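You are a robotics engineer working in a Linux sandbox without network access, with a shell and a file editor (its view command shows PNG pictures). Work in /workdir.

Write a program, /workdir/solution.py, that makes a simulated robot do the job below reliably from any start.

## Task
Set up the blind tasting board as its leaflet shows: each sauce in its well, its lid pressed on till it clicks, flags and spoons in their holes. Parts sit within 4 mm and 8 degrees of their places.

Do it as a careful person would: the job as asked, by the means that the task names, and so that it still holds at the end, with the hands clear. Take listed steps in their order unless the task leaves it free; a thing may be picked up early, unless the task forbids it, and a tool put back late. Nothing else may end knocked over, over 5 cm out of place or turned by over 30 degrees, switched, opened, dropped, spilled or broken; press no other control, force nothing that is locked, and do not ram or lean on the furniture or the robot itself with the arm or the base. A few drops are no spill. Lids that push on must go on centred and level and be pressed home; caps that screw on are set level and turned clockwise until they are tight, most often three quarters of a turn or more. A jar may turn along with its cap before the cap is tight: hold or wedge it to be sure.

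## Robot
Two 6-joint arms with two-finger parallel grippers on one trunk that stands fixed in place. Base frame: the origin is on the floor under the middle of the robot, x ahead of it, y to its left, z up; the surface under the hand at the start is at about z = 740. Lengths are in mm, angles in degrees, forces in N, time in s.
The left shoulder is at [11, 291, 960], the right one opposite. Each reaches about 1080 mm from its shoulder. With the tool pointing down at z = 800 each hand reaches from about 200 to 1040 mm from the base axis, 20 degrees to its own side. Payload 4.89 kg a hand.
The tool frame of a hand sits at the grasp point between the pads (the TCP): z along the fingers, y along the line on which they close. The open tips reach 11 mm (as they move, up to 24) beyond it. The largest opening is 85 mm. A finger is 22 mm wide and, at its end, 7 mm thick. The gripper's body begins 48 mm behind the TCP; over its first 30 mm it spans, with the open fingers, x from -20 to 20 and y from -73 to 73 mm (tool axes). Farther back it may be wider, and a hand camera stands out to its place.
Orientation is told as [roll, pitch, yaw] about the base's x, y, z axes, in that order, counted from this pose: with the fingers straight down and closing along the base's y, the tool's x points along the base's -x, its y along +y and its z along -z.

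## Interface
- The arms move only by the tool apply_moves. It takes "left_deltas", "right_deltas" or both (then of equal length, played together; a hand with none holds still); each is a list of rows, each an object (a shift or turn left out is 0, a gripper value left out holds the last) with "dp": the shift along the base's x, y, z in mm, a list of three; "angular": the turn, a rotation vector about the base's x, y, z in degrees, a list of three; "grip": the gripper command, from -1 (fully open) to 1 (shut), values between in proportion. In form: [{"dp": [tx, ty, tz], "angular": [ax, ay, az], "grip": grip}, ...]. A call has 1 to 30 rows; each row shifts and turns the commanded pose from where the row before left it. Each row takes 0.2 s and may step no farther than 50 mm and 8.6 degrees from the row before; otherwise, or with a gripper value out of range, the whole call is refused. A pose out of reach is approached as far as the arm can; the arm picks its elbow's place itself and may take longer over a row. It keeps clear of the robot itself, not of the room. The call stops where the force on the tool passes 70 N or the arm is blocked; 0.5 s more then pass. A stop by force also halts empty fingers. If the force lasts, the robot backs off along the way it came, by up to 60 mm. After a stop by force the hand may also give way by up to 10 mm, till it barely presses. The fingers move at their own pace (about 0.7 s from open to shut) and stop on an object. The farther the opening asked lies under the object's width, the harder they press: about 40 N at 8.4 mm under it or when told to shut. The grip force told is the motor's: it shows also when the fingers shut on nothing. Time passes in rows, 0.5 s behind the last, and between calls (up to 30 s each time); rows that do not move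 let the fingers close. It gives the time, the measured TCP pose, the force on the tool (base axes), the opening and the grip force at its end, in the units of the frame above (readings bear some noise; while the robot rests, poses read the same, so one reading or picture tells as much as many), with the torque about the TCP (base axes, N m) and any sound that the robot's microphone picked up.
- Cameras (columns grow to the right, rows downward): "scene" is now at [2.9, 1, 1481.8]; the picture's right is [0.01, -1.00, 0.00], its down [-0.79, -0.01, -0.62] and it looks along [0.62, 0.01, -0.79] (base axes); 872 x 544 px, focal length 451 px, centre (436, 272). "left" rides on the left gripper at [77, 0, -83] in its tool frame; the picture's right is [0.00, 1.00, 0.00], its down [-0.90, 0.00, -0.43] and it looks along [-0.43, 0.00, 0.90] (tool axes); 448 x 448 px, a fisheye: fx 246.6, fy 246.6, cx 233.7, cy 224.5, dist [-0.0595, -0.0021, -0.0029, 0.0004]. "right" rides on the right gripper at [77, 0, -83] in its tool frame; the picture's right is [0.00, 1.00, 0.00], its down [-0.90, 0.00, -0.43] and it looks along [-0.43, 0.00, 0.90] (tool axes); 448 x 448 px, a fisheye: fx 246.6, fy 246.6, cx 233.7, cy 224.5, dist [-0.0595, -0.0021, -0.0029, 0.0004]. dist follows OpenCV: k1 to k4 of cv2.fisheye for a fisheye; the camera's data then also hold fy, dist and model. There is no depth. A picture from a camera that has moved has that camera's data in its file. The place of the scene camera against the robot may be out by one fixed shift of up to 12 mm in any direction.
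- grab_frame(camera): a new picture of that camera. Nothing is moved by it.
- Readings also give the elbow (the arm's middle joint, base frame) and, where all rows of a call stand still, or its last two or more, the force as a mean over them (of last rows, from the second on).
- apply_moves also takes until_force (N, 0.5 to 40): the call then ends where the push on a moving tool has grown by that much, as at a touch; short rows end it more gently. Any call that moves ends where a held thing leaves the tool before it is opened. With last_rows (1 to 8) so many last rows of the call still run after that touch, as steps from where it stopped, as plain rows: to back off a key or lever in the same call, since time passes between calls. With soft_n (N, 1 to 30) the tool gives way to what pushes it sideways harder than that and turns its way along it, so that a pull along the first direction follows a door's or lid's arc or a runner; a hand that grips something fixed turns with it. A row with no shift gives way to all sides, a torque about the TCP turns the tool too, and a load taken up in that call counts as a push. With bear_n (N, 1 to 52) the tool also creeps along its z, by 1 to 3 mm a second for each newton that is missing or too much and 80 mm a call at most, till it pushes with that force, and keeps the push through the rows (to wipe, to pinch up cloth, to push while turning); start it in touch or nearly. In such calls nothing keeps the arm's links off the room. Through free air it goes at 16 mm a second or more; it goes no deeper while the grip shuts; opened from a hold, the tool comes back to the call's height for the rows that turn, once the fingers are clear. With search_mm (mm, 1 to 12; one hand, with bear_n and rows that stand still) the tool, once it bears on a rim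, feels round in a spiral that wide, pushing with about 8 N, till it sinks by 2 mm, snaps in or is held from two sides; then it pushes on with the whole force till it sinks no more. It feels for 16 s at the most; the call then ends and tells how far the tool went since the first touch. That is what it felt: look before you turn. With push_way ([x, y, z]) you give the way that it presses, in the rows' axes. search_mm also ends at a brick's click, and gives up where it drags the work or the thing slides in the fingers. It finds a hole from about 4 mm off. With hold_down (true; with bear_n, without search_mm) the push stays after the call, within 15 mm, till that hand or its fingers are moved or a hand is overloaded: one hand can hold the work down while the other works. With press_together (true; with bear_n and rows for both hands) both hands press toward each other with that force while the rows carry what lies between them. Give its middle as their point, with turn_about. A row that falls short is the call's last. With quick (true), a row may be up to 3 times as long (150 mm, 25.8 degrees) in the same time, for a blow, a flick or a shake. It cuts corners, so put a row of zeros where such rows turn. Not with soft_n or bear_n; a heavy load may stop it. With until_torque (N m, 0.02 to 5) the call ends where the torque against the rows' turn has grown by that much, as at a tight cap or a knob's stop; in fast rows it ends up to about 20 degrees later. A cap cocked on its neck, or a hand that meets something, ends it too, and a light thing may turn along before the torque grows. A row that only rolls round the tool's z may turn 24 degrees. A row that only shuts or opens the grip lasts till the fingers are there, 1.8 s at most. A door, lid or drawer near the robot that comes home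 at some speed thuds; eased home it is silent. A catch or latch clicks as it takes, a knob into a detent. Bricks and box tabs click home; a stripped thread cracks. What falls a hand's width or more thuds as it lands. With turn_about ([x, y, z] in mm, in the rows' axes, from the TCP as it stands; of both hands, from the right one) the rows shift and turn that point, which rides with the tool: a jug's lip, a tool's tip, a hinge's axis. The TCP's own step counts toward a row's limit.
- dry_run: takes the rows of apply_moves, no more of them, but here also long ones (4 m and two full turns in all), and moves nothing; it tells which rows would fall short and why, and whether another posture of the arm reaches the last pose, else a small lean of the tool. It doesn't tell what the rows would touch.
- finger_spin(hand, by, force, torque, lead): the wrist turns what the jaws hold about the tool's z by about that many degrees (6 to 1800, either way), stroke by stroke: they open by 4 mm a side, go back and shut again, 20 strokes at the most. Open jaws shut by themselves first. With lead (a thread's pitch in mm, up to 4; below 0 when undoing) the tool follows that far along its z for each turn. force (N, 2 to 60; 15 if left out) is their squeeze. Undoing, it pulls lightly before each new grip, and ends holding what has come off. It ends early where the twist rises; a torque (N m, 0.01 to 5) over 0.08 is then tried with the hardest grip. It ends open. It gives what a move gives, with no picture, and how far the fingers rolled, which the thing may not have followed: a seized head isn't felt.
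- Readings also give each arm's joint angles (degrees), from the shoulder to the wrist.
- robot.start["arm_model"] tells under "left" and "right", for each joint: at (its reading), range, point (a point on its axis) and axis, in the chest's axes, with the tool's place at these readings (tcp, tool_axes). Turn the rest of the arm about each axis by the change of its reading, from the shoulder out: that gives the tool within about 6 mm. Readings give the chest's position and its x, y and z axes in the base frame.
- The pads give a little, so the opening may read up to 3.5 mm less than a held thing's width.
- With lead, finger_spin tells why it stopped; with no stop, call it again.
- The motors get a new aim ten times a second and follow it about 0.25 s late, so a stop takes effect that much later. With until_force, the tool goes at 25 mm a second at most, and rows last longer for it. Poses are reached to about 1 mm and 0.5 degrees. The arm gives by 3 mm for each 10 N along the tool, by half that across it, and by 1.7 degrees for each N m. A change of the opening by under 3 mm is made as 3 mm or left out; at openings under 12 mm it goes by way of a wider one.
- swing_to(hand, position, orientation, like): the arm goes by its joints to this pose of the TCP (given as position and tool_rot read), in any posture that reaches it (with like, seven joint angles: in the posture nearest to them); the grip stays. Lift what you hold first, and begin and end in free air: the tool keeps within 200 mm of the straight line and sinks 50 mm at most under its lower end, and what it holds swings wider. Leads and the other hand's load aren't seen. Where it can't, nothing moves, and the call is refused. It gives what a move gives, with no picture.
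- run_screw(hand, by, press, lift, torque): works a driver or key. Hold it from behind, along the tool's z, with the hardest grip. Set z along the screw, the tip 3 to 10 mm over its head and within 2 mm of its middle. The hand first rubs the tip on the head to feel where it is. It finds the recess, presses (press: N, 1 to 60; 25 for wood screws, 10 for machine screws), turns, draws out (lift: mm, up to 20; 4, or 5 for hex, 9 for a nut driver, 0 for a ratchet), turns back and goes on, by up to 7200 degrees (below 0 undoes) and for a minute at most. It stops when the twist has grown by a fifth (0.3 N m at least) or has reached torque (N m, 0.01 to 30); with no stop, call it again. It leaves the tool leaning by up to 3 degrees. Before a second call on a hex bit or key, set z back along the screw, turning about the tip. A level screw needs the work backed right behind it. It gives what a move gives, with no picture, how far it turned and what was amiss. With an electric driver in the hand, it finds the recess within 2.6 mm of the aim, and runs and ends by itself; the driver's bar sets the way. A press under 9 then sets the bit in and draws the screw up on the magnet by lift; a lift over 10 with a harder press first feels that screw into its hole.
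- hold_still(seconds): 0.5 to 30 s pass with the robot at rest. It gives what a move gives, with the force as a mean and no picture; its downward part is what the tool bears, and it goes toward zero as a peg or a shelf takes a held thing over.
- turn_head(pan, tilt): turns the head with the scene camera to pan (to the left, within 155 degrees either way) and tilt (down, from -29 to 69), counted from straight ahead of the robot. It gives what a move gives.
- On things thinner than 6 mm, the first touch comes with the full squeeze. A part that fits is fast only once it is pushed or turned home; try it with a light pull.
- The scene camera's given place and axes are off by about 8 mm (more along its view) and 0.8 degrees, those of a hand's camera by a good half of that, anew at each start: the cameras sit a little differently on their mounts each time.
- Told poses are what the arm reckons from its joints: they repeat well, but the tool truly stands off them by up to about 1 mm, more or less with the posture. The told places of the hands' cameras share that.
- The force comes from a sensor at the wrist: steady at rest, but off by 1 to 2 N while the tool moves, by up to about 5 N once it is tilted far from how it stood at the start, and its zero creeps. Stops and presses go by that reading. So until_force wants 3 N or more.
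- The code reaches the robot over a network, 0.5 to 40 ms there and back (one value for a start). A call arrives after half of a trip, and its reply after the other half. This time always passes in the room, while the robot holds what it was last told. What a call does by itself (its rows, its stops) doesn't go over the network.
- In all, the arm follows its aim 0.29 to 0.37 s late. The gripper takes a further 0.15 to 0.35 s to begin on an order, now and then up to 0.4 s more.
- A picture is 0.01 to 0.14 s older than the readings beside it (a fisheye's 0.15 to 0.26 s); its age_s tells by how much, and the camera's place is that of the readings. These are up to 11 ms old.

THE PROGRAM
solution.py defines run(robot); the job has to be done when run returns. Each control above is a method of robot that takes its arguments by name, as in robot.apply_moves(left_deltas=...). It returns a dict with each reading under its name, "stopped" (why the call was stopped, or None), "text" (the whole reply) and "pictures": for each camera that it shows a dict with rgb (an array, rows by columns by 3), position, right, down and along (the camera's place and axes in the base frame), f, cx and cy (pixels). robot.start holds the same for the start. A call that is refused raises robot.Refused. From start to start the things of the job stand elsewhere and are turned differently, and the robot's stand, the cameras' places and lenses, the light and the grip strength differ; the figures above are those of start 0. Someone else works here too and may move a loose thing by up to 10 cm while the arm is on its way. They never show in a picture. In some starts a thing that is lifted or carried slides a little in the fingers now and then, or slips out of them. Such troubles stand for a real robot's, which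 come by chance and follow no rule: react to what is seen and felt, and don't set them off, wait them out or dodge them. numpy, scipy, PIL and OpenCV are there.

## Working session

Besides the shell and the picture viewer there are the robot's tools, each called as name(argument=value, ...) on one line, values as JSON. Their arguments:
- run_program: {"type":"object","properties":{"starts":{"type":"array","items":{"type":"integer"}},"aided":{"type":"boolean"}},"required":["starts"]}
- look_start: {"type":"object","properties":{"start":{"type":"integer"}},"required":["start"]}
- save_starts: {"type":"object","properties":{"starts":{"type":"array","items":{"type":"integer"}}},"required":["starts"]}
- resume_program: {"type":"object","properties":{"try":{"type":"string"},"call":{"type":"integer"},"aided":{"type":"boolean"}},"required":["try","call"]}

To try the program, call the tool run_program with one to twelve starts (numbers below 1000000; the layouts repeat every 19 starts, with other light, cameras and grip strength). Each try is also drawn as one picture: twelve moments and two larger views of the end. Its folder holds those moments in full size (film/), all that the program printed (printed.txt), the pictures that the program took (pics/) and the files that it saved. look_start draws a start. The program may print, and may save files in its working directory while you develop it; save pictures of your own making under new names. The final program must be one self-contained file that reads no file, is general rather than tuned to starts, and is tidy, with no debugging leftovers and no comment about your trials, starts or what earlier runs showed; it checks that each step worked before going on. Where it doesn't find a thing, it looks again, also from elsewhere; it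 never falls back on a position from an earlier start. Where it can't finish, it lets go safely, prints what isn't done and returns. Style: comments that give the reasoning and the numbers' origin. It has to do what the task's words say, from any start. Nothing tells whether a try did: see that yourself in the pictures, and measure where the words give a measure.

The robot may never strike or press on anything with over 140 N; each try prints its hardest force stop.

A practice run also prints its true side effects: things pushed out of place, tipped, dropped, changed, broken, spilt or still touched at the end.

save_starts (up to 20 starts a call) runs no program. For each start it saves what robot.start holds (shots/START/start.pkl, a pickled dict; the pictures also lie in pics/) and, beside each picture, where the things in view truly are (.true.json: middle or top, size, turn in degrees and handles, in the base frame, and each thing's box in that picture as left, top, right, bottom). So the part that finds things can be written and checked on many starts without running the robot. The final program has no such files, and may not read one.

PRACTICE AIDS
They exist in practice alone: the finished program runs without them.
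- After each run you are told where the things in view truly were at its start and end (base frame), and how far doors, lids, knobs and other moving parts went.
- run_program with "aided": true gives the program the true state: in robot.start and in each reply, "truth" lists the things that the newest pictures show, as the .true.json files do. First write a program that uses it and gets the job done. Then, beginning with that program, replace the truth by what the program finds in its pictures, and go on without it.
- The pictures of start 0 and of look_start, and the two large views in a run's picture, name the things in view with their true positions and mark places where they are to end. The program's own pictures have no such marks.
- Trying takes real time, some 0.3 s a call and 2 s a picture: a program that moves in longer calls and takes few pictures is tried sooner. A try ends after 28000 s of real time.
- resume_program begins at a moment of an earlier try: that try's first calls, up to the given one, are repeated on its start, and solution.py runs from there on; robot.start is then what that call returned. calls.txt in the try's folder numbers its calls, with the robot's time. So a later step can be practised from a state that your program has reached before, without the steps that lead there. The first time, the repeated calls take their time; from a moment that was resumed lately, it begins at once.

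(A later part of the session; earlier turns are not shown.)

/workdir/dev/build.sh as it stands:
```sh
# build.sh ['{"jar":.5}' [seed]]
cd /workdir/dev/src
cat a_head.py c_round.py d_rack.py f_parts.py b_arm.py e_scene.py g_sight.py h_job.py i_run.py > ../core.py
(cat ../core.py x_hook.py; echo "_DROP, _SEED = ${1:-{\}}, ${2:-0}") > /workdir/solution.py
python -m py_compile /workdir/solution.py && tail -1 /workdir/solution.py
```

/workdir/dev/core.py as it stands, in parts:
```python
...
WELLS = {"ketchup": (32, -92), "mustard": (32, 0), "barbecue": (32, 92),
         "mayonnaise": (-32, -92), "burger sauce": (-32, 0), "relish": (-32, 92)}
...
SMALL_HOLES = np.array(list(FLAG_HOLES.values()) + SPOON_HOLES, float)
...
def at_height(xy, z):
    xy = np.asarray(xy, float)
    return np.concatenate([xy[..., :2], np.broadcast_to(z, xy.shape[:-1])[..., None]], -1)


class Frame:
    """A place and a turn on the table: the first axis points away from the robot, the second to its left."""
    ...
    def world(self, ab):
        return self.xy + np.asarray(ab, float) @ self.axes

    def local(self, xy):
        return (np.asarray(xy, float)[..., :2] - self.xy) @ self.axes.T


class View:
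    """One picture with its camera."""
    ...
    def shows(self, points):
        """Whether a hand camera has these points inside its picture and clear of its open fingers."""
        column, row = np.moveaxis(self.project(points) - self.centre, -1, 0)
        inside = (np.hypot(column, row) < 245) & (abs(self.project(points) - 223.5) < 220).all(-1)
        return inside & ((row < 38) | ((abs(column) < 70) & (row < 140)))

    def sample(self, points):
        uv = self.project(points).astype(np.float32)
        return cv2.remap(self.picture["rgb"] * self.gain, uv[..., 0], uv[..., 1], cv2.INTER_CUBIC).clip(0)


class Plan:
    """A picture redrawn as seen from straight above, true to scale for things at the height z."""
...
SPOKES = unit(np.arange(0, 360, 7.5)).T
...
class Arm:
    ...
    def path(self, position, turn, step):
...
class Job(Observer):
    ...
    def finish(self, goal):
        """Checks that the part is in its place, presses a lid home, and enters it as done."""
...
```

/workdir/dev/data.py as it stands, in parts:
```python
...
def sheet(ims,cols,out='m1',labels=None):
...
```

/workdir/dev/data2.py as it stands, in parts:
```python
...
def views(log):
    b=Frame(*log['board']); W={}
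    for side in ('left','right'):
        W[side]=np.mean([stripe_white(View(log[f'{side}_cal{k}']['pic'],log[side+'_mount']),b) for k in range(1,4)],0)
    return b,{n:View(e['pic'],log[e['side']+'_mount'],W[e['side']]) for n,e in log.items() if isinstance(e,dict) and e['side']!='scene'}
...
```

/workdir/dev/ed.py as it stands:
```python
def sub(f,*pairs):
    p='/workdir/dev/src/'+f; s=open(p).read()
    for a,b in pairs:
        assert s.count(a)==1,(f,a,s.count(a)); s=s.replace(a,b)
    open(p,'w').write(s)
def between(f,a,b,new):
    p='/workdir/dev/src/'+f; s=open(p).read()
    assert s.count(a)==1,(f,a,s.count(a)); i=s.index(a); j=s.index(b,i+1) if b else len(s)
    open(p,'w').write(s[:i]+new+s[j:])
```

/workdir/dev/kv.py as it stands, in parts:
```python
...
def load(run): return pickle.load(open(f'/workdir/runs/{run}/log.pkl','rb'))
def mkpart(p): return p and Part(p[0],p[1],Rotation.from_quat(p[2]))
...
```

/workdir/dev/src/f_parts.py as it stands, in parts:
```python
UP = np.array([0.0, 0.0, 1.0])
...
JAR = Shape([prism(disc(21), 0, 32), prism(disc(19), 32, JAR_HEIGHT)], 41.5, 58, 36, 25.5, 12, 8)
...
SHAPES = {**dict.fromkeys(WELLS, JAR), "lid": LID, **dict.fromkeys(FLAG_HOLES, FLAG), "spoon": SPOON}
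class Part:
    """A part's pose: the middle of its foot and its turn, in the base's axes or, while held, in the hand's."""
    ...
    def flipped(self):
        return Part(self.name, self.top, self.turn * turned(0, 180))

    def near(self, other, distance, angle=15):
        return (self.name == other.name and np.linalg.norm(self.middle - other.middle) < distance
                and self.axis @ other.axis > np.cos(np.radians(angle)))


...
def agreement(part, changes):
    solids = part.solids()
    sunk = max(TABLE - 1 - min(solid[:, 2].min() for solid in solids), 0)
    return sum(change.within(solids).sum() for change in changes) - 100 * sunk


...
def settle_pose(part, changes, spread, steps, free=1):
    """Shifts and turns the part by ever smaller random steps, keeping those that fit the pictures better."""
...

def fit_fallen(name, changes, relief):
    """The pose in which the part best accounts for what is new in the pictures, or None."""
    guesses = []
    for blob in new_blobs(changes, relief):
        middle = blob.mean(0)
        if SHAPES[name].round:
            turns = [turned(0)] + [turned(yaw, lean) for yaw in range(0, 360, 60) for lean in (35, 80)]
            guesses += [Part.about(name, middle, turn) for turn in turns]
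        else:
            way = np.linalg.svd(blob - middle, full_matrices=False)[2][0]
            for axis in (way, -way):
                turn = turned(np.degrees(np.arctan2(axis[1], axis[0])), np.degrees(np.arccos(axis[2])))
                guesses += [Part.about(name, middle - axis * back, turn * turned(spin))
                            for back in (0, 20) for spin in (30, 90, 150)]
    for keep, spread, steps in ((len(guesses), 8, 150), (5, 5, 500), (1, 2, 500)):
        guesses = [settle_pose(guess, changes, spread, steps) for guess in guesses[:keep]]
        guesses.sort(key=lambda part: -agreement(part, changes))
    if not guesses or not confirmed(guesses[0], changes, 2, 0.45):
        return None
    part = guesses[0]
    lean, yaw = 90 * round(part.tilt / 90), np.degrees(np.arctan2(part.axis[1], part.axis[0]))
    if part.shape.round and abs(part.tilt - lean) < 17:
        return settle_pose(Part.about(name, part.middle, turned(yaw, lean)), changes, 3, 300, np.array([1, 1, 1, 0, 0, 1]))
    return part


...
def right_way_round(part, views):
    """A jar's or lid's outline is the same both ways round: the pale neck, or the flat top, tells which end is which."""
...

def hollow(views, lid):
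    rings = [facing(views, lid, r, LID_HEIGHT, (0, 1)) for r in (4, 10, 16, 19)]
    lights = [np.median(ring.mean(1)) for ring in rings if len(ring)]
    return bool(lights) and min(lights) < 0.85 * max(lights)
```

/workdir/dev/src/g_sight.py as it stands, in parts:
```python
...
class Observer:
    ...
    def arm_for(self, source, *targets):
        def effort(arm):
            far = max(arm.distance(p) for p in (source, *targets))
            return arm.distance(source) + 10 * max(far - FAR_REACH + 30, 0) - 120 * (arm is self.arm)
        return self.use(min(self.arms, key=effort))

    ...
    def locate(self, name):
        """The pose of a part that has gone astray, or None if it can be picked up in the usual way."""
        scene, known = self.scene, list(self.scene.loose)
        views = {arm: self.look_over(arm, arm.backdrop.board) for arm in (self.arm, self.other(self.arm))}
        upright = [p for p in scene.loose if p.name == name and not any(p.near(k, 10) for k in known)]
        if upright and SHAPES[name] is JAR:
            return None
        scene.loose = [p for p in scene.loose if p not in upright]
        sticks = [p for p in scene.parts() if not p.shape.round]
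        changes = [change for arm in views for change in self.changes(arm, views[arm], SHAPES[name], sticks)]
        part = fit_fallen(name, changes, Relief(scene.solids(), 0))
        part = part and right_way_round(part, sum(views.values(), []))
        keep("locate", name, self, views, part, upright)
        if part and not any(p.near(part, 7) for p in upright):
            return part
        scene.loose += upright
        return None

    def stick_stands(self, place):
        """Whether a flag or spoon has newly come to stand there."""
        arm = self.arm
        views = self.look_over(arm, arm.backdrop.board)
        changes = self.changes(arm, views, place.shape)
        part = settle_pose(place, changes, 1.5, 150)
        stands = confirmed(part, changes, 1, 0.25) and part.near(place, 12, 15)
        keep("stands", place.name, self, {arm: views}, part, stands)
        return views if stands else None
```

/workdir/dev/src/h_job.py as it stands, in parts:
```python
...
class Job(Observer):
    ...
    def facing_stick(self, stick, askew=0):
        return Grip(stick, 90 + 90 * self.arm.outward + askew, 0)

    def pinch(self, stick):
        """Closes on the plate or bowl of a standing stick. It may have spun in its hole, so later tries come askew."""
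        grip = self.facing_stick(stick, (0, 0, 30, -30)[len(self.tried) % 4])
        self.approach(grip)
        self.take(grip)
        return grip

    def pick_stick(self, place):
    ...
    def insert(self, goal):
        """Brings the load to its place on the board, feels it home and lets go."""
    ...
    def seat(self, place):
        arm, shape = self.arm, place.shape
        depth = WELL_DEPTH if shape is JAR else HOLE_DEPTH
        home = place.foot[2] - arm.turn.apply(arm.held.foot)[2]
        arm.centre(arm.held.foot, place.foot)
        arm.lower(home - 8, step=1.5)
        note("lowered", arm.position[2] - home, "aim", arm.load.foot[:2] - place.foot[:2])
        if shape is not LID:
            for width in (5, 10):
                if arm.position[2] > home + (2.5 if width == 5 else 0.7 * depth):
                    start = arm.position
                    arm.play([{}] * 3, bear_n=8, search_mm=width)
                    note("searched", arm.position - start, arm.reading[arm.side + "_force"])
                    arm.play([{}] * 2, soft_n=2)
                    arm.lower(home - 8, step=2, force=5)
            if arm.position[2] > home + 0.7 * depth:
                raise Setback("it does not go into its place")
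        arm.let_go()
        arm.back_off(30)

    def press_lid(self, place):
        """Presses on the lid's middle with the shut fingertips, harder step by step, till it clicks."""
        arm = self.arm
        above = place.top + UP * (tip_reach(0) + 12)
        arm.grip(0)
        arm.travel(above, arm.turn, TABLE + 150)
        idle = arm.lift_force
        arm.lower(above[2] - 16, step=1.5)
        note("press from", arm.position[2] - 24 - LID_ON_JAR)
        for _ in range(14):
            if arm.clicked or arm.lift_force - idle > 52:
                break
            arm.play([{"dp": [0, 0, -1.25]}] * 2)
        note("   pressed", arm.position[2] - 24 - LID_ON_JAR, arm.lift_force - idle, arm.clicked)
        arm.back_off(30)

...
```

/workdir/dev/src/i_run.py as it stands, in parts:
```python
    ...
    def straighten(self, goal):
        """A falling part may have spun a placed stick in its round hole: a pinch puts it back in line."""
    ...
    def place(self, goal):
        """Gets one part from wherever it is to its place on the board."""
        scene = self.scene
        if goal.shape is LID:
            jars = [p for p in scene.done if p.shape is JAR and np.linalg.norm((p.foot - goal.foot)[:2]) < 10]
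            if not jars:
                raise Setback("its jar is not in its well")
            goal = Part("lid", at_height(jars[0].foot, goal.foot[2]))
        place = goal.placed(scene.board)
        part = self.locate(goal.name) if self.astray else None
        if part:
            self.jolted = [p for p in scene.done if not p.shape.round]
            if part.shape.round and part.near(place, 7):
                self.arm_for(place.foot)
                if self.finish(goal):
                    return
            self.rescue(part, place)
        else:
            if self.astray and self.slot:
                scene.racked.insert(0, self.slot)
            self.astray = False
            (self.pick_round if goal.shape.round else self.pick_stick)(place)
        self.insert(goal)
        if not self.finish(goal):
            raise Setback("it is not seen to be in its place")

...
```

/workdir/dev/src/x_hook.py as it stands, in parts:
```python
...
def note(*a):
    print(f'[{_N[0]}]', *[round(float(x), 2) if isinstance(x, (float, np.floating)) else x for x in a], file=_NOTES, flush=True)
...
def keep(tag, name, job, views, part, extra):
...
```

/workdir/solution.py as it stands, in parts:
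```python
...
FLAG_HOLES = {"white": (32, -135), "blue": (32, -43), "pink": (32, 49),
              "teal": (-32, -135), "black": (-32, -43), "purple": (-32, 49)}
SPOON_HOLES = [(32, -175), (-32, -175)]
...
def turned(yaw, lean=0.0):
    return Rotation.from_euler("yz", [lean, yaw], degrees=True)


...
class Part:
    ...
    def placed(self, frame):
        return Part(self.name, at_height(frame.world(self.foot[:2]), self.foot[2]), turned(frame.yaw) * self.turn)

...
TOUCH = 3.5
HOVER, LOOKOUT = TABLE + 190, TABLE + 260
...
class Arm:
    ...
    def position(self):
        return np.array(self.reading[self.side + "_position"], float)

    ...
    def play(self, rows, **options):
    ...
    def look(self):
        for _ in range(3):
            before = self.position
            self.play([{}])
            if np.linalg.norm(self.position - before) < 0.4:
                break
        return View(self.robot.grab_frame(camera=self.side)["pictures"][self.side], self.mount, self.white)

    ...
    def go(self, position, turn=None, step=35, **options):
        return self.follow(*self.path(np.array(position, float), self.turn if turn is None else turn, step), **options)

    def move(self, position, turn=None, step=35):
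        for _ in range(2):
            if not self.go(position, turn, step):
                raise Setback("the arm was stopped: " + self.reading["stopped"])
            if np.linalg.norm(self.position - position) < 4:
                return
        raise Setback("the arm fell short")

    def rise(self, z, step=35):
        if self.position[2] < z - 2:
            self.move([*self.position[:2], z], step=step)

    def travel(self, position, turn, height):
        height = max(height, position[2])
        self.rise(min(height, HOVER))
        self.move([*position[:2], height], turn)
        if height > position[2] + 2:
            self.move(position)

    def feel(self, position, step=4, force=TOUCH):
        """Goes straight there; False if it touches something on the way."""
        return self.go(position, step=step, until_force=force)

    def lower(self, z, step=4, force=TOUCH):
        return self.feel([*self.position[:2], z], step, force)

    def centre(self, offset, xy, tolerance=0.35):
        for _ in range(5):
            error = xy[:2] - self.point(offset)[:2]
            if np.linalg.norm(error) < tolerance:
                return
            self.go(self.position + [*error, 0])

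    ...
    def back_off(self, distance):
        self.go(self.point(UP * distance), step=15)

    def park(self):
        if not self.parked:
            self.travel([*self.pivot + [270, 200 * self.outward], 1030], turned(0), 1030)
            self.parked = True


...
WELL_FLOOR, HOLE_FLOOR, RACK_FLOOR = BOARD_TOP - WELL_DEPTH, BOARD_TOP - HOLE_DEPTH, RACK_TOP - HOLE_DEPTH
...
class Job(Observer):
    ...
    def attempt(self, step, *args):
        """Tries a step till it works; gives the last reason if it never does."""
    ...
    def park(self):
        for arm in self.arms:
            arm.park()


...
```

```bash
cd /workdir/dev; python - <<'E'
from ed import *
between('f_parts.py','def hollow(',None,'''def hollow(views, lid):
    """Whether the lid shows its inside: that has a ring 6 to 30 % darker than floor and rim, the top less than 3 %."""
    points = lid.top + at_height(SPOKES[:, None] * np.arange(2, 25)[:, None], 0) @ lid.axes.T
    dips = []
    for view in views:
        sight = view.position - lid.top
        if view.shows(lid.top) and sight @ lid.axis > 0.6 * np.linalg.norm(sight):
            light = view.sample(points).mean(-1) + 1
            inward, outward = np.maximum.accumulate(light, 1), np.maximum.accumulate(light[:, ::-1], 1)[:, ::-1]
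            dips.append(np.median((1 - light / np.minimum(inward, outward)).max(1)))
    return bool(dips) and np.median(dips) > 0.055
''')
between('f_parts.py','    for keep, spread, steps in','    if not guesses or','''    for best, spread, steps in ((len(guesses), 8, 150), (5, 5, 500), (3, 3, 500), (1, 1.5, 300)):
        if guesses and best == 3 and not SHAPES[name].round:
            guesses = [max(swings(guess), key=lambda part: agreement(part, changes)) for guess in guesses[:best]]
        guesses = [settle_pose(guess, changes, spread, steps) for guess in guesses[:best]]
        guesses.sort(key=lambda part: -agreement(part, changes))
''')
sub('f_parts.py',('def fit_fallen(','''def swings(stick):
    """The stick with its stem swung in all directions about its head, which is the easier end to find."""
    head = stick.foot + stick.axis * stick.shape.pinch
    for x, y in np.mgrid[-60:61:5, -60:61:5].reshape(2, -1).T:
        turn = stick.turn * Rotation.from_rotvec([x, y, 0], degrees=True)
        yield Part(stick.name, head - turn.apply(UP) * stick.shape.pinch, turn)


def fit_fallen('''))
sub('g_sight.py',('''        if upright and SHAPES[name] is JAR:
            return None
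        scene.loose = [p for p in scene.loose if p not in upright]
''','''        if upright and SHAPES[name] is JAR:
            note("upright", upright[0].middle)
            return None
        scene.loose = [p for p in scene.loose if p not in upright]
        every_view = sum(views.values(), [])
        for lid in upright:
            if hollow(every_view, lid):
                keep("locate", name, self, views, lid.flipped(), upright)
                return lid.flipped()
'''),("right_way_round(part, sum(views.values(), []))","right_way_round(part, every_view)"),
("part.near(place, 12, 15)","part.near(place, 12, 25)"))
sub('i_run.py',('''            if part.shape.round and part.near(place, 7):
                self.arm_for(place.foot)
                if self.finish(goal):
''','''            if part.near(place, 8):
                self.arm_for(place.foot)
                if not part.shape.round:
                    self.straighten(goal)
                if self.finish(goal):
'''))
E
bash build.sh; (python t_loc.py '018*' stick > /tmp/a.txt 2>&1 &  python t_loc.py '016*' stick > /tmp/b.txt 2>&1; wait); cat /tmp/a.txt /tmp/b.txt | grep -v None
```

```text
_DROP, _SEED = {}, 0
01820 780 pink | old [486.2 135.8 789.6] t3 a2859 | new [486.2 135.8 789.5] t4 a2856 | T ([486.0, 136.0, 788.0], 4, -91.0)
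01821 894 pink | old [532.8  39.1 789.1] t3 a4125 | new [532.8  39.1 789.1] t3 a4125 | T ([533.0, 39.0, 788.0], 4, -90.0)
01823 916 blue | old [532.7  46.6 791.1] t4 a3710 | new [532.7  46.6 791. ] t4 a3713 | T ([533.0, 47.0, 788.0], 4, -90.0)
01823 1096 purple | old [468.  134.5 790. ] t4 a2771 | new [468.  134.5 790. ] t4 a2771 | T ([468.0, 135.0, 788.0], 5, -86.0)
01823 1233 spoon | old [468.3 -84.6 800.3] t6 a529 | new [468.3 -84.6 800.4] t6 a526 | T ([468.0, -84.0, 800.0], 4, -89.0)
01823 1297 spoon | old [ 427.2 -217.6  746.5] t90 a3916 | new [ 427.2 -217.6  746.4] t91 a3917 | T ([427.0, -218.0, 743.0], 90, 179.0)
01824 912 purple | old [371.9  87.8 788.3] t4 a1970 | new [371.9  87.8 788.3] t4 a1972 | T ([372.0, 88.0, 788.0], 4, -90.0)
01825 1030 spoon | old [418.2  11.8 799.6] t5 a497 | new [418.2  11.2 799.6] t6 a493 | T ([417.0, 12.0, 800.0], 4, -92.0)
01826 1020 purple | old [420.6 185.  789.4] t3 a2152 | new [420.6 185.  789.4] t3 a2151 | T ([420.0, 185.0, 788.0], 4, -91.0)
01827 948 black | old [420.   42.8 788. ] t2 a2608 | new [420.1  42.8 787.9] t2 a2605 | T ([419.0, 43.0, 788.0], 4, -90.0)
01827 1026 purple | old [407.5 111.8 785.4] t115 a3379 | new [411.6 114.8 770.1] t91 a4852 | T ([412.0, 115.0, 769.0], 90, 92.0)
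01827 1060 purple | old [406.9 112.  785.8] t116 a3451 | new [411.1 114.9 769.7] t90 a4887 | T ([412.0, 115.0, 769.0], 90, 92.0)
01827 1092 purple | old [407.  111.9 786.3] t116 a3462 | new [411.7 114.8 770.8] t91 a4949 | T ([412.0, 115.0, 769.0], 90, 92.0)
01827 1126 purple | old [406.4 111.6 787.2] t118 a3349 | new [411.7 114.4 769.9] t90 a4935 | T ([412.0, 115.0, 769.0], 90, 92.0)
01827 1160 purple | old [404.4 110.9 791.2] t124 a3229 | new [411.7 114.4 769.9] t90 a4934 | T ([412.0, 115.0, 769.0], 90, 92.0)
01827 1195 purple | old [406.5 111.6 786.4] t118 a3374 | new [411.6 114.8 769.9] t89 a4887 | T ([412.0, 115.0, 769.0], 90, 92.0)
01827 1227 purple | old [404.5 111.1 788.3] t123 a3329 | new [411.6 114.7 770. ] t90 a4923 | T ([412.0, 115.0, 769.0], 90, 92.0)
01827 1262 purple | old [408.1 112.7 783.4] t112 a3499 | new [411.6 114.9 769.9] t89 a4872 | T ([412.0, 115.0, 769.0], 90, 92.0)
01828 916 purple | old [378.6 225.2 770.2] t128 a3312 | new [378.6 225.2 770.2] t128 a3312 | T ([377.0, 225.0, 768.0], 129, 77.0)
01616 1546 black | old [444.   40.8 767.3] t92 a2316 | new [444.1  40.5 767.5] t90 a2320 | T ([444.0, 41.0, 769.0], 90, -9.0)
01616 1647 black | old [443.9  40.7 767.4] t92 a2302 | new [443.9  40.7 767.5] t91 a2299 | T ([444.0, 41.0, 769.0], 90, -9.0)
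01616 1697 black | old [444.2  40.4 767. ] t91 a2292 | new [444.   40.3 767.2] t92 a2293 | T ([444.0, 41.0, 769.0], 90, -9.0)
01617 1098 blue | old [457.6 242.  758.5] t100 a6055 | new [456.7 242.1 758.8] t101 a6063 | T ([455.0, 243.0, 756.0], 109, 94.0)
01617 1210 pink | old [433.6 139.2 790.2] t3 a4186 | new [433.8 139.  789.6] t4 a4190 | T ([434.0, 139.0, 788.0], 4, -91.0)
01617 1482 spoon | old [354.3 -97.3 766.5] t94 a3463 | new [355.  -97.1 765.9] t94 a3478 | T ([355.0, -96.0, 769.0], 90, -79.0)
01617 1527 spoon | old [ 400.4 -210.4  742.8] t91 a5125 | new [ 400.1 -210.7  743.3] t92 a5175 | T ([400.0, -211.0, 743.0], 90, 0.0)
01618 1467 black | old [451.3 -30.6 773.4] t79 a3816 | new [451.2 -30.6 773.6] t80 a3817 | T ([451.0, -30.0, 776.0], 80, -19.0)
01618 1492 black | old [451.2 -31.6 773.4] t79 a3756 | new [451.1 -31.6 773.5] t79 a3748 | T ([451.0, -30.0, 776.0], 80, -19.0)
01618 1615 black | old [450.9 -31.9 772.9] t81 a3826 | new [451.2 -31.6 773.6] t81 a3829 | T ([451.0, -30.0, 776.0], 80, -19.0)
01619 1150 blue | old [636.7 102.  760.5] t66 a6239 | new [636.7 102.  760.5] t67 a6250 | T ([637.0, 102.0, 759.0], 66, -71.0)
01619 1193 blue | old [482.3 249.2 746.1] t93 a4830 | new [482.1 250.1 745.5] t92 a4838 | T ([482.0, 250.0, 743.0], 90, -2.0)
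01619 1357 black | old [519.1  -6.8 787.4] t3 a3060 | new [519.1  -6.8 787.5] t3 a3058 | T ([519.0, -7.0, 788.0], 4, -90.0)
01619 1439 purple | old [521.5  85.2 789. ] t4 a3491 | new [521.5  85.2 789. ] t4 a3491 | T ([522.0, 85.0, 788.0], 5, -90.0)
```

```bash
cd /workdir/dev; cat > t_q.py <<'E'
from kv import *
ims=[];lab=[]
for run in ('018_start20','018_start26','018_start24'):
    L,K=load(run); e=[k for k in K if k['tag']=='stands'][-1]; b=Frame(*e['board'])
    vs=[View(*n[:3]) for n in e['arms'][0]['new']]; v=vs[0]
    im=Plan(v,Frame(*b.world((10,-30)),b.yaw),(90,200),815,0.45).rgb[::-1,::-1]; ims.append(im*1.2); lab.append(run)
    v=View(L[-1]['pic']); ims.append(Plan(v,Frame(*b.world((10,-30)),b.yaw),(90,150),815,0.45).rgb[::-1,::-1]); lab.append('scene')
sheet(ims,2,labels=lab)
E
python t_q.py; ls; ls ../shots 2>/dev/null | head -3; python - <<'E'
import json,glob
f=sorted(glob.glob('/workdir/shots/0/**/*true.json',recursive=True))[0]; d=json.load(open(f)); d=d if isinstance(d,list) else d.get('things',d)
for t in d:
    if any(k in t['name'] for k in ('pink','spoon','ketchup')): print(t)
E
```

```text
ba.pkl
ba.py
build.sh
cam.py
core.py
data.py
data2.py
ed.py
exp_hand.py
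exp_hand2.py
explib.py
geo1.py
geo2.py
kc.py
keeps
kv.py
leaf1.png
leafcmp.py
leaflets.png
lv.py
m1.png
m2.png
m3.png
mont.py
ns.py
scenes0.png
scenes1.png
scenes2.png
solution_016.py
src
src_v1
t_board.py
t_cal.py
t_dist.py
t_geo.py
t_grip.py
t_hand.py
t_hollow.py
t_jar.py
t_jar0.py
t_load.py
t_load2.py
t_loc.py
t_pol.py
t_q.py
t_rack.py
t_rack0.py
t_st.py
zoom.py
0
1
10
{'name': 'pink flag', 'centre': [696.0, 5.0, 786.0], 'size': [28.0, 5.0, 84.0], 'yaw': -94.0, 'tilt': 3, 'foot_top_z': [743.0, 829.0], 'box': [178, 237, 196, 260]}
{'name': 'ketchup sample', 'centre': [423.0, -246.0, 760.0], 'size': [42.0, 42.0, 41.0], 'yaw': -168.0, 'tilt': 0, 'foot_top_z': [740.0, 781.0], 'box': [52, 97, 83, 127]}
{'name': 'tasting spoon', 'centre': [685.0, -129.0, 798.0], 'size': [22.0, 6.0, 108.0], 'yaw': -94.0, 'tilt': 0, 'foot_top_z': [744.0, 852.0], 'box': [105, 231, 129, 256]}
{'name': 'tasting spoon', 'centre': [682.0, -173.0, 798.0], 'size': [22.0, 6.0, 108.0], 'yaw': -94.0, 'tilt': 0, 'foot_top_z': [744.0, 852.0], 'box': [86, 229, 111, 254]}
```

View /workdir/dev/m1.png

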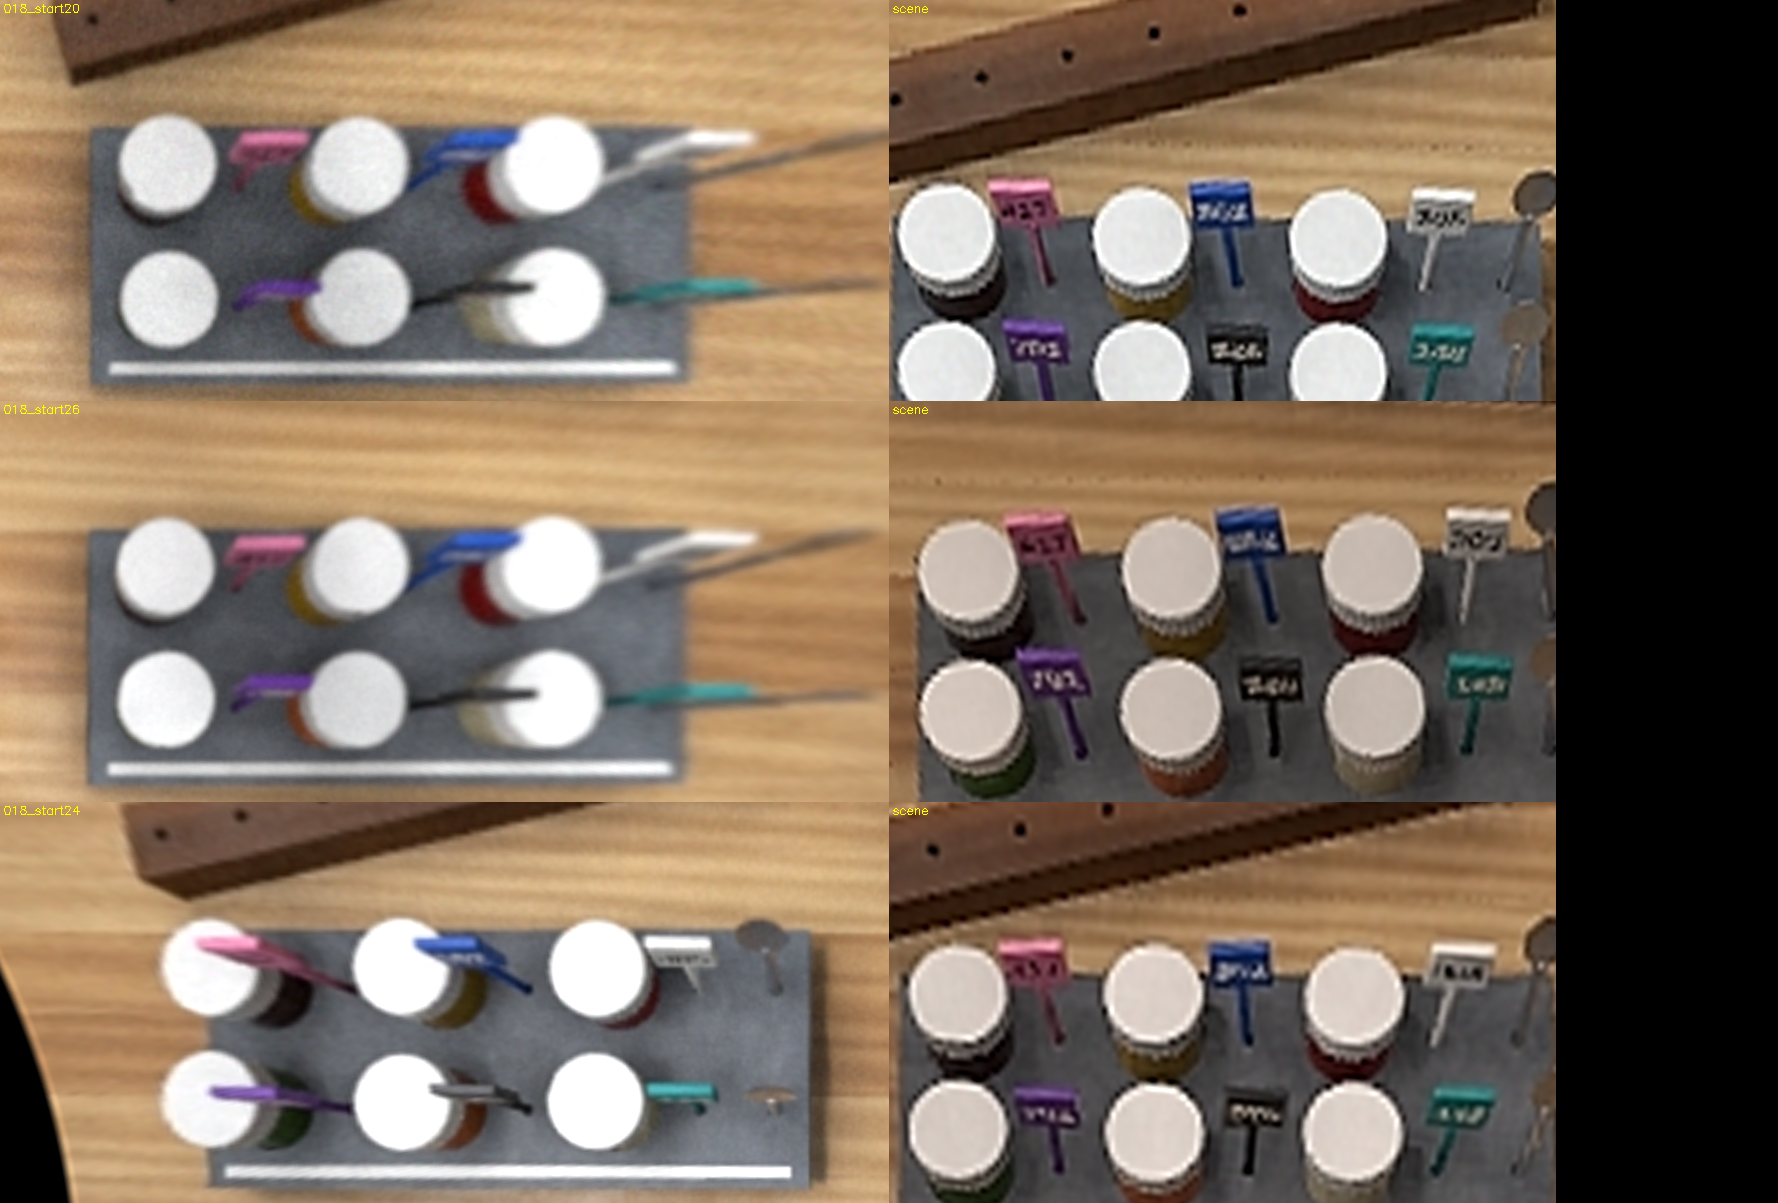

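```bash
cd /workdir/dev; cat > t_off.py <<'E'
from t_loc import *
import collections
np.set_printoptions(precision=1,suppress=True,linewidth=200)
out=collections.defaultdict(list)
for d in sorted(glob.glob('/workdir/runs/'+sys.argv[1])):
    run=os.path.basename(d); f=f'keeps/{run}.pkl'
    if not os.path.exists(f): pickle.dump(load(run)[1],open(f,'wb'))
    for e in pickle.load(open(f,'rb')):
        if e['tag']!='stands': continue
        p=mkpart(e['part']); T=[t for t in e['truth'] if e['name'] in t['name']]
        if not T: continue
        t=min(T,key=lambda t:np.linalg.norm(t['centre']-p.middle)); b=Frame(*e['board'])
        J=[x for x in e['truth'] if 'sample' in x['name'] and 'lid' not in x['name']]
        corr=np.mean([b.local(x['centre'])-min(map(np.array,WELLS.values()),key=lambda w:np.linalg.norm(w-b.local(x['centre']))) for x in J],0) if J else 0
        ab=b.local(t['centre'])-corr; o=ab-min(SMALL_HOLES,key=lambda h:np.linalg.norm(h-ab))
        out['spoon' if e['name']=='spoon' else 'flag'].append((*o,np.hypot(*o),t['tilt'],t['yaw']))
        if e['name']=='spoon': print(run[-2:],e['n'],o,round(np.hypot(*o),1),t['tilt'],t['yaw'],t['foot_top_z'],corr)
F=np.array(out['flag']); print(len(F),np.percentile(F[:,2],[10,50,90,100]),collections.Counter(F[:,3]),F[:,:2].mean(0))
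E
python t_off.py '018*'
```

```text
20 980 [-2.9 -2.3] 3.7 5 -90.0 [745.0, 855.0] [-0.5 -0.3]
20 1038 [0.2 1.6] 1.6 0 -90.0 [746.0, 854.0] [-0.6 -0.5]
21 1090 [-3.   0.9] 3.1 3 -89.0 [746.0, 854.0] [ 0.8 -0.2]
21 1130 [0.8 3. ] 3.1 3 -90.0 [745.0, 855.0] [-0.4  0.1]
22 1269 [2.8 3.5] 4.5 5 -90.0 [745.0, 855.0] [ 0.9 -0.6]
22 1308 [-2.6  0.4] 2.6 4 -90.0 [746.0, 854.0] [-0.1 -0. ]
23 1170 [0.  0.4] 0.4 0 -90.0 [746.0, 854.0] [0.4 0.6]
23 1210 [-2.   3.3] 3.8 4 -89.0 [745.0, 855.0] [0.  0.5]
23 1345 [0.  0.3] 0.3 0 -90.0 [746.0, 854.0] [0.2 0.9]
24 994 [-0.5 -0. ] 0.5 0 -90.0 [746.0, 854.0] [-0.4 -0. ]
24 1040 [-1.4 -2. ] 2.4 2 -90.0 [746.0, 854.0] [-0.9  0.2]
25 986 [-2.1  0.4] 2.1 2 -90.0 [746.0, 854.0] [-0.6 -1. ]
25 1073 [-2.6  1.6] 3.1 4 -89.0 [746.0, 854.0] [-1.  -0.3]
26 1098 [-1.8  3.2] 3.7 4 -90.0 [745.0, 855.0] [-0.2 -0.2]
26 1145 [-1.7  2.1] 2.7 4 -89.0 [745.0, 855.0] [-0.  -0.2]
27 1323 [-1.   3.6] 3.8 4 -89.0 [745.0, 855.0] [ 0.3 -0.7]
27 1356 [0.4 0.6] 0.7 0 -89.0 [746.0, 854.0] [ 0.1 -0.3]
28 1003 [0.5 2.1] 2.2 3 -90.0 [746.0, 854.0] [ 0.7 -0.3]
28 1052 [-2.7  3.2] 4.2 4 -90.0 [745.0, 855.0] [ 0.5 -0.3]
29 1032 [-2.2  2.2] 3.1 3 -89.0 [746.0, 854.0] [ 0.6 -0.4]
29 1066 [ 0.6 -0.8] 1.0 2 -90.0 [746.0, 854.0] [ 0.4 -0.5]
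59 [1.1 1.9 2.5 2.8] Counter({np.float64(4.0): 29, np.float64(3.0): 19, np.float64(2.0): 7, np.float64(1.0): 4}) [ 0.1 -0.3]
```

```bash
cd /workdir/runs; for d in 018*; do awk '/back spoon/{f=1} f' $d/notes.txt | grep -E "picked|lowered|searched|stands" | sed -E 's/\(array.*TRUTH//; s/^\[[0-9]+\] //; s/ +/ /g' | tr '\n' ';' | sed "s/picked/\n${d: -2} picked/g"; done | cut -c1-260; echo; cd ../dev; cat > t_q.py <<'E'
from kv import *
ims=[];lab=[]
L,K=load('018_start22')
for e in L:
    if e['tag'].startswith(('insert','pick_stick')) and e['n']>1225:
        ims.append(cv2.resize(e['pic']['rgb'][130:370,130:340],None,fx=2,fy=2,interpolation=cv2.INTER_CUBIC)); lab.append(f"{e['n']} {e['side']} {e['rot'].round(1)}")
sheet(ims,4,labels=lab)
E
python t_q.py
```

```text
20 picked spoon hole [0.02 0.16] [ 0.64 0. -102.4 ] 4.3;lowered 18.8 aim [0.23 0.24];searched [ -1.4 -1.6 -20.2] [0.5, -3.8, 7.5];stands spoon [([481.0, -90.0, 800.0], 5, -90.0)];
20 picked spoon hole [0.09 0.27] [ -0.28 -0. -102. ] 4.3;lowered 4.5 aim [ 0.41 -0.51];searched [-2.5 5.9 -5.4] [3.6, -4.0, 8.5];stands spoon [([420.0, -86.0, 800.0], 0, -90.0)];
21 picked spoon hole [ 0.37 -0.15] [ 0.09 -0. -102.9 ] 4.4;lowered 18.4 aim [ 0.17 -0.24];searched [ -4.6 3. -20.2] [5.8, -5.2, 7.5];stands spoon [([532.0, -186.0, 800.0], 3, -89.0)];
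21 picked spoon hole [ 1.43 -0.07] [ 0. 0. -101.3] 4.4;lowered 18.7 aim [-0.44 0.46];searched [ 1.5 5.2 -19.2] [-3.9, -1.5, 8.4];stands spoon [([471.0, -184.0, 800.0], 3, -90.0)];
22 picked spoon hole [0.36 0.27] [ -0.21 0. -103.3 ] 4.3;lowered -0.2 aim [0.17 0.14];stands spoon [([437.0, -134.0, 800.0], 5, -90.0)];
22 picked spoon hole [-0.03 -0.17] [ -0.04 0. -101.2 ] 4.3;lowered 0.1 aim [-0.07 -0.28];stands spoon [([367.0, -137.0, 800.0], 4, -90.0)];
23 picked spoon hole [-0.39 -0.09] [ -0.7 0. -101.5] 4.3;lowered 0.1 aim [-0.23 -0.3 ];stands spoon [([534.0, -87.0, 800.0], 0, -90.0)];
23 picked spoon hole [0.43 0.19] [ 0.46 -0. -103.1 ] 4.3;lowered 21.2 aim [ 0.18 -0.78];searched [ -3.2 6.8 -20.7] [3.8, -2.5, 7.5];stands spoon [([468.0, -84.0, 800.0], 4, -89.0)];lowered 22.01 aim [-0.13 -0.45];searched [-4.7 2.4 -1.9] [5.3, -2.6, 8.6];searc
24 picked spoon hole [0.47 0.07] [ 0.17 -0. -101.1 ] 4.3;lowered 19.6 aim [ 0.05 -0.43];searched [ 0.2 0.4 -19.5] [-1.1, -0.6, 1.7];stands spoon [([434.0, -137.0, 800.0], 0, -90.0)];
24 picked spoon hole [0.55 0.06] [ 0.29 0. -102.6 ] 4.3;lowered 19.3 aim [-0.28 -0.09];searched [ -0.9 -2.2 -20.5] [-1.3, 0.8, 9.5];stands spoon [([369.0, -139.0, 800.0], 2, -90.0)];
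25 picked spoon hole [ 0.03 -0.29] [ 0.24 -0. -102.7 ] 4.4;lowered 18.4 aim [-0.05 -0.42];searched [ -1.9 -0.9 -19.7] [1.4, -3.4, 8.0];stands spoon [([482.0, 13.0, 800.0], 2, -90.0)];
25 picked spoon hole [ 0.52 -0.05] [ -0.74 -0. -101.4 ] 4.4;lowered 20.08 aim [-0.15 0.01];searched [ -2.4 3.3 -20.7] [-0.3, 0.4, 1.0];stands spoon [([419.0, 8.0, 800.0], 4, -89.0)];
26 picked spoon hole [ 0. -0.16] [ 0.48 0. -103.3 ] 4.4;lowered 18.9 aim [-0.15 0.28];searched [ 2.1 5.3 -20.6] [-4.6, -1.0, 8.0];stands spoon [([482.0, -34.0, 800.0], 4, -90.0)];
26 picked spoon hole [0.48 0.08] [ -0.17 -0. -102.5 ] 4.4;lowered 18.4 aim [0.37 0.02];searched [ -5. 4.9 -20. ] [5.7, -4.6, 6.4];stands spoon [([418.0, -35.0, 800.0], 4, -89.0)];
27 picked spoon hole [0.58 0.14] [ -0.76 -0. -102. ] 4.6;lowered 18.8 aim [-0.09 0.04];searched [ -2.1 6.7 -20.5] [1.6, -7.0, 10.9];stands spoon [([483.0, -84.0, 800.0], 4, -89.0)];
27 picked spoon hole [ 0.2 -0.17] [ -0. -0. -102.6] 4.6;lowered 0.1 aim [-0.32 0.78];stands spoon [([420.0, -87.0, 800.0], 0, -89.0)];
28 picked spoon hole [-0.07 -0.26] [ -0. 0. -102.4] 4.4;lowered 18.9 aim [0.07 0.51];searched [ 1. 5.1 -20.5] [-3.5, -1.4, 8.3];stands spoon [([485.0, 15.0, 800.0], 3, -90.0)];
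28 picked spoon hole [-0.18 -0.17] [ -0.09 0. -102.5 ] 4.4;lowered 19.2 aim [-0.04 -0.42];searched [ -0.5 1.2 -19.2] [0.0, 0.1, -0.1];stands spoon [([418.0, 16.0, 800.0], 4, -90.0)];
29 picked spoon hole [ 0.16 -0.06] [ 0.27 0. -101.9 ] 4.4;lowered 18.9 aim [0.11 0.03];searched [ -4.8 3.7 -20.1] [6.6, -4.4, 7.3];stands spoon [([682.0, -135.0, 800.0], 3, -89.0)];
29 picked spoon hole [0.24 0.13] [ 0.57 0. -101.9 ] 4.4;lowered 0.1 aim [-0. 0.02];stands spoon [([621.0, -138.0, 800.0], 2, -90.0)];
```

View /workdir/dev/m1.png

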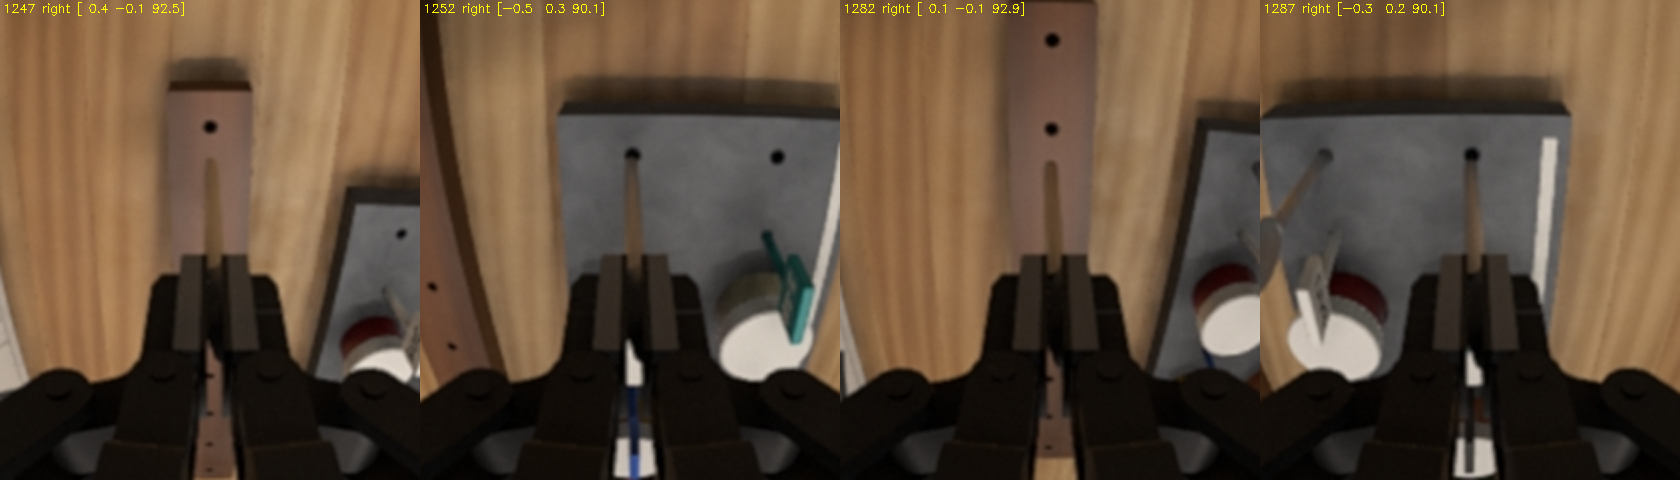

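```bash
cd /workdir/dev; python - <<'E'
from ed import *
sub('h_job.py',('''                    arm.play([{}] * 2, soft_n=2)
                    arm.lower(home - 8, step=2, force=5)
''','''                    arm.play([{}] * 2, soft_n=2)
                    if not shape.round and arm.position[2] < home + 5:
                        arm.go([*start[:2], home + 4], step=3)
                    arm.lower(home - 8, step=2, force=5 if shape.round else TOUCH)
'''),
('''    def press_lid(''','''    def stand_up(self, spoon):
        """Cages the bowl, by its edges and then by its faces, without gripping it."""
        arm = self.arm
        for askew, opening, cage in ((90 * arm.outward, 42, 24), (0, 24, 7)):
            grip = self.facing_stick(spoon, askew)
            arm.grip(opening)
            arm.travel(grip.tcp + UP * 40, grip.turn, grip.tcp[2] + 40)
            if arm.feel(grip.tcp + UP * 10):
                arm.centre(-UP * 20, spoon.foot)
                arm.grip(cage)
                note("cage", arm.gap)
                arm.grip(opening)
            arm.back_off(30)
            note("caged", self.spy(spoon))

    def press_lid('''))
E
bash build.sh; cat >> ../solution.py <<'E'
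def _spy2(self, place):
    a=self.arm; p,t=a.position,a.turn
    T=[x for x in a.look().truth_ if 'spoon' in x['name']]
    if not T:
        a.rise(HOVER+20); T=[x for x in a.look().truth_ if 'spoon' in x['name']]; a.move(p)
    x=min(T,key=lambda x:np.linalg.norm(x['centre']-place.middle)) if T else None
    return x and (np.round(x['centre']-place.middle,1)[:2],x['tilt'],x['yaw'])
Job.spy=_spy2
def _run(robot):
    job=Job(robot); job.attempt(job.get_bearings)
    for c in ('white','teal'): job.attempt(job.place,Part(c,[*FLAG_HOLES[c],HOLE_FLOOR],turned(90)))
    for ab in SPOON_HOLES:
        goal=Part('spoon',[*ab,HOLE_FLOOR],turned(90)); job.tried=[]
        job.pick_stick(goal.placed(job.scene.board))
        for k in range(3):
            job.insert(goal); place=goal.placed(job.scene.board)
            note('RELEASED',job.spy(place)); job.stand_up(place)
            if k<2: job.tried=[]; job.pinch(place); job.arm.rise(job.arm.position[2]+40,step=6)
        job.scene.done.append(goal); job.arm.rise(HOVER)
    job.park()
E
```

```text
_DROP, _SEED = {}, 0
```

run_program(starts=[22,25,29], aided=true)

```text
start 22: the program ran to its end; ended at 633 s after 435 calls; force stops 0; side effects: none; picture: runs/019_start22/film.png
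truly, at the start (base frame, mm): barbecue sauce sample middle [665.0, -284.0, 760.0], turned 115.0 degrees; pink flag middle [540.0, -16.0, 786.0], turned -87.0 degrees; mustard sample middle [478.0, -270.0, 760.0], turned 163.0 degrees; blue flag middle [532.0, 116.0, 786.0], turned -88.0 degrees; ketchup sample middle [275.0, -125.0, 760.0], turned 4.0 degrees; white flag middle [543.0, -107.0, 786.0], turned -87.0 degrees; relish sample middle [395.0, -232.0, 760.0], turned 9.0 degrees; purple flag middle [537.0, 69.0, 786.0], turned -88.0 degrees; burger sauce sample middle [246.0, -254.0, 760.0], turned 105.0 degrees; black flag middle [540.0, -64.0, 786.0], turned -87.0 degrees; mayonnaise sample middle [315.0, -267.0, 760.0], turned -170.0 degrees; teal flag middle [536.0, 24.0, 786.0], turned -87.0 degrees; tasting spoon middle [545.0, -150.0, 798.0], turned -87.0 degrees; tasting spoon middle [547.0, -194.0, 798.0], turned -87.0 degrees; sample lid middle [305.0, 348.0, 746.0], turned -176.0 degrees; sample lid middle [641.0, 261.0, 746.0], turned 113.0 degrees
truly, at the end (base frame, mm): barbecue sauce sample middle [665.0, -284.0, 760.0], turned 115.0 degrees; pink flag middle [541.0, -16.0, 786.0], turned -87.0 degrees; mustard sample middle [478.0, -270.0, 760.0], turned 163.0 degrees; blue flag middle [531.0, 116.0, 786.0], turned -87.0 degrees; ketchup sample middle [275.0, -125.0, 760.0], turned 4.0 degrees; white flag middle [433.0, -99.0, 788.0], turned -90.0 degrees; relish sample middle [395.0, -232.0, 760.0], turned 9.0 degrees; purple flag middle [537.0, 68.0, 786.0], turned -87.0 degrees; burger sauce sample middle [246.0, -254.0, 760.0], turned 105.0 degrees; black flag middle [540.0, -64.0, 786.0], turned -87.0 degrees; mayonnaise sample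 middle [315.0, -267.0, 760.0], turned -170.0 degrees; teal flag middle [369.0, -99.0, 788.0], turned -90.0 degrees; tasting spoon middle [370.0, -137.0, 800.0], turned -90.0 degrees; tasting spoon middle [434.0, -136.0, 800.0], turned -90.0 degrees; sample lid middle [305.0, 348.0, 746.0], turned -176.0 degrees; sample lid middle [641.0, 261.0, 746.0], turned 113.0 degrees

start 25: the program ran to its end; ended at 638 s after 431 calls; force stops 0; side effects: none; picture: runs/019_start25/film.png
truly, at the start (base frame, mm): barbecue sauce sample middle [668.0, 58.0, 760.0], turned 88.0 degrees; pink flag middle [587.0, 197.0, 786.0], turned -92.0 degrees; mustard sample middle [652.0, -45.0, 760.0], turned -37.0 degrees; blue flag middle [589.0, 329.0, 786.0], turned -92.0 degrees; ketchup sample middle [321.0, -5.0, 760.0], turned 63.0 degrees; white flag middle [582.0, 105.0, 786.0], turned -92.0 degrees; relish sample middle [433.0, -192.0, 760.0], turned 35.0 degrees; purple flag middle [591.0, 281.0, 786.0], turned -92.0 degrees; burger sauce sample middle [468.0, -89.0, 760.0], turned -94.0 degrees; black flag middle [584.0, 149.0, 786.0], turned -92.0 degrees; mayonnaise sample middle [649.0, -138.0, 760.0], turned 17.0 degrees; teal flag middle [587.0, 237.0, 786.0], turned -92.0 degrees; tasting spoon middle [581.0, 63.0, 798.0], turned -92.0 degrees; tasting spoon middle [580.0, 19.0, 798.0], turned -92.0 degrees; sample lid middle [661.0, 435.0, 746.0], turned 104.0 degrees; sample lid middle [300.0, 191.0, 746.0], turned 8.0 degrees
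truly, at the end (base frame, mm): barbecue sauce sample middle [668.0, 58.0, 760.0], turned 88.0 degrees; pink flag middle [588.0, 197.0, 786.0], turned -92.0 degrees; mustard sample middle [652.0, -45.0, 760.0], turned -37.0 degrees; blue flag middle [589.0, 329.0, 786.0], turned -92.0 degrees; ketchup sample middle [321.0, -5.0, 760.0], turned 63.0 degrees; white flag middle [484.0, 51.0, 788.0], turned -90.0 degrees; relish sample middle [433.0, -192.0, 760.0], turned 35.0 degrees; purple flag middle [591.0, 281.0, 786.0], turned -92.0 degrees; burger sauce sample middle [468.0, -89.0, 760.0], turned -94.0 degrees; black flag middle [583.0, 149.0, 786.0], turned -92.0 degrees; mayonnaise sample middle [649.0, -138.0, 760.0], turned 17.0 degrees; teal flag middle [420.0, 51.0, 788.0], turned -90.0 degrees; tasting spoon middle [421.0, 13.0, 800.0], turned -90.0 degrees; tasting spoon middle [486.0, 12.0, 800.0], turned -90.0 degrees; sample lid middle [661.0, 435.0, 746.0], turned 104.0 degrees; sample lid middle [300.0, 191.0, 746.0], turned 8.0 degrees

start 29: the program ran to its end; ended at 644 s after 488 calls; force stops 0; side effects: none; picture: runs/019_start29/film.png
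truly, at the start (base frame, mm): barbecue sauce sample middle [505.0, -78.0, 760.0], turned 82.0 degrees; pink flag middle [783.0, -17.0, 786.0], turned -94.0 degrees; mustard sample middle [579.0, -257.0, 760.0], turned -108.0 degrees; blue flag middle [789.0, 115.0, 786.0], turned -94.0 degrees; ketchup sample middle [538.0, -330.0, 760.0], turned 75.0 degrees; white flag middle [776.0, -108.0, 786.0], turned -94.0 degrees; relish sample middle [492.0, -209.0, 760.0], turned 158.0 degrees; purple flag middle [790.0, 67.0, 786.0], turned -94.0 degrees; burger sauce sample middle [655.0, -275.0, 760.0], turned -27.0 degrees; black flag middle [778.0, -64.0, 786.0], turned -94.0 degrees; mayonnaise sample middle [747.0, -325.0, 760.0], turned -85.0 degrees; teal flag middle [784.0, 24.0, 786.0], turned -94.0 degrees; tasting spoon middle [774.0, -150.0, 798.0], turned -94.0 degrees; tasting spoon middle [771.0, -194.0, 798.0], turned -94.0 degrees; sample lid middle [574.0, 239.0, 746.0], turned -123.0 degrees; sample lid middle [508.0, 29.0, 746.0], turned 107.0 degrees
truly, at the end (base frame, mm): barbecue sauce sample middle [505.0, -78.0, 760.0], turned 82.0 degrees; pink flag middle [783.0, -17.0, 786.0], turned -94.0 degrees; mustard sample middle [579.0, -257.0, 760.0], turned -108.0 degrees; blue flag middle [789.0, 115.0, 786.0], turned -94.0 degrees; ketchup sample middle [538.0, -330.0, 760.0], turned 75.0 degrees; white flag middle [684.0, -98.0, 788.0], turned -90.0 degrees; relish sample middle [492.0, -209.0, 760.0], turned 158.0 degrees; purple flag middle [790.0, 67.0, 786.0], turned -94.0 degrees; burger sauce sample middle [655.0, -275.0, 760.0], turned -27.0 degrees; black flag middle [778.0, -64.0, 786.0], turned -94.0 degrees; mayonnaise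 sample middle [747.0, -325.0, 760.0], turned -85.0 degrees; teal flag middle [620.0, -99.0, 788.0], turned -90.0 degrees; tasting spoon middle [621.0, -134.0, 800.0], turned -90.0 degrees; tasting spoon middle [684.0, -137.0, 800.0], turned -90.0 degrees; sample lid middle [574.0, 239.0, 746.0], turned -123.0 degrees; sample lid middle [508.0, 29.0, 746.0], turned 107.0 degrees
```

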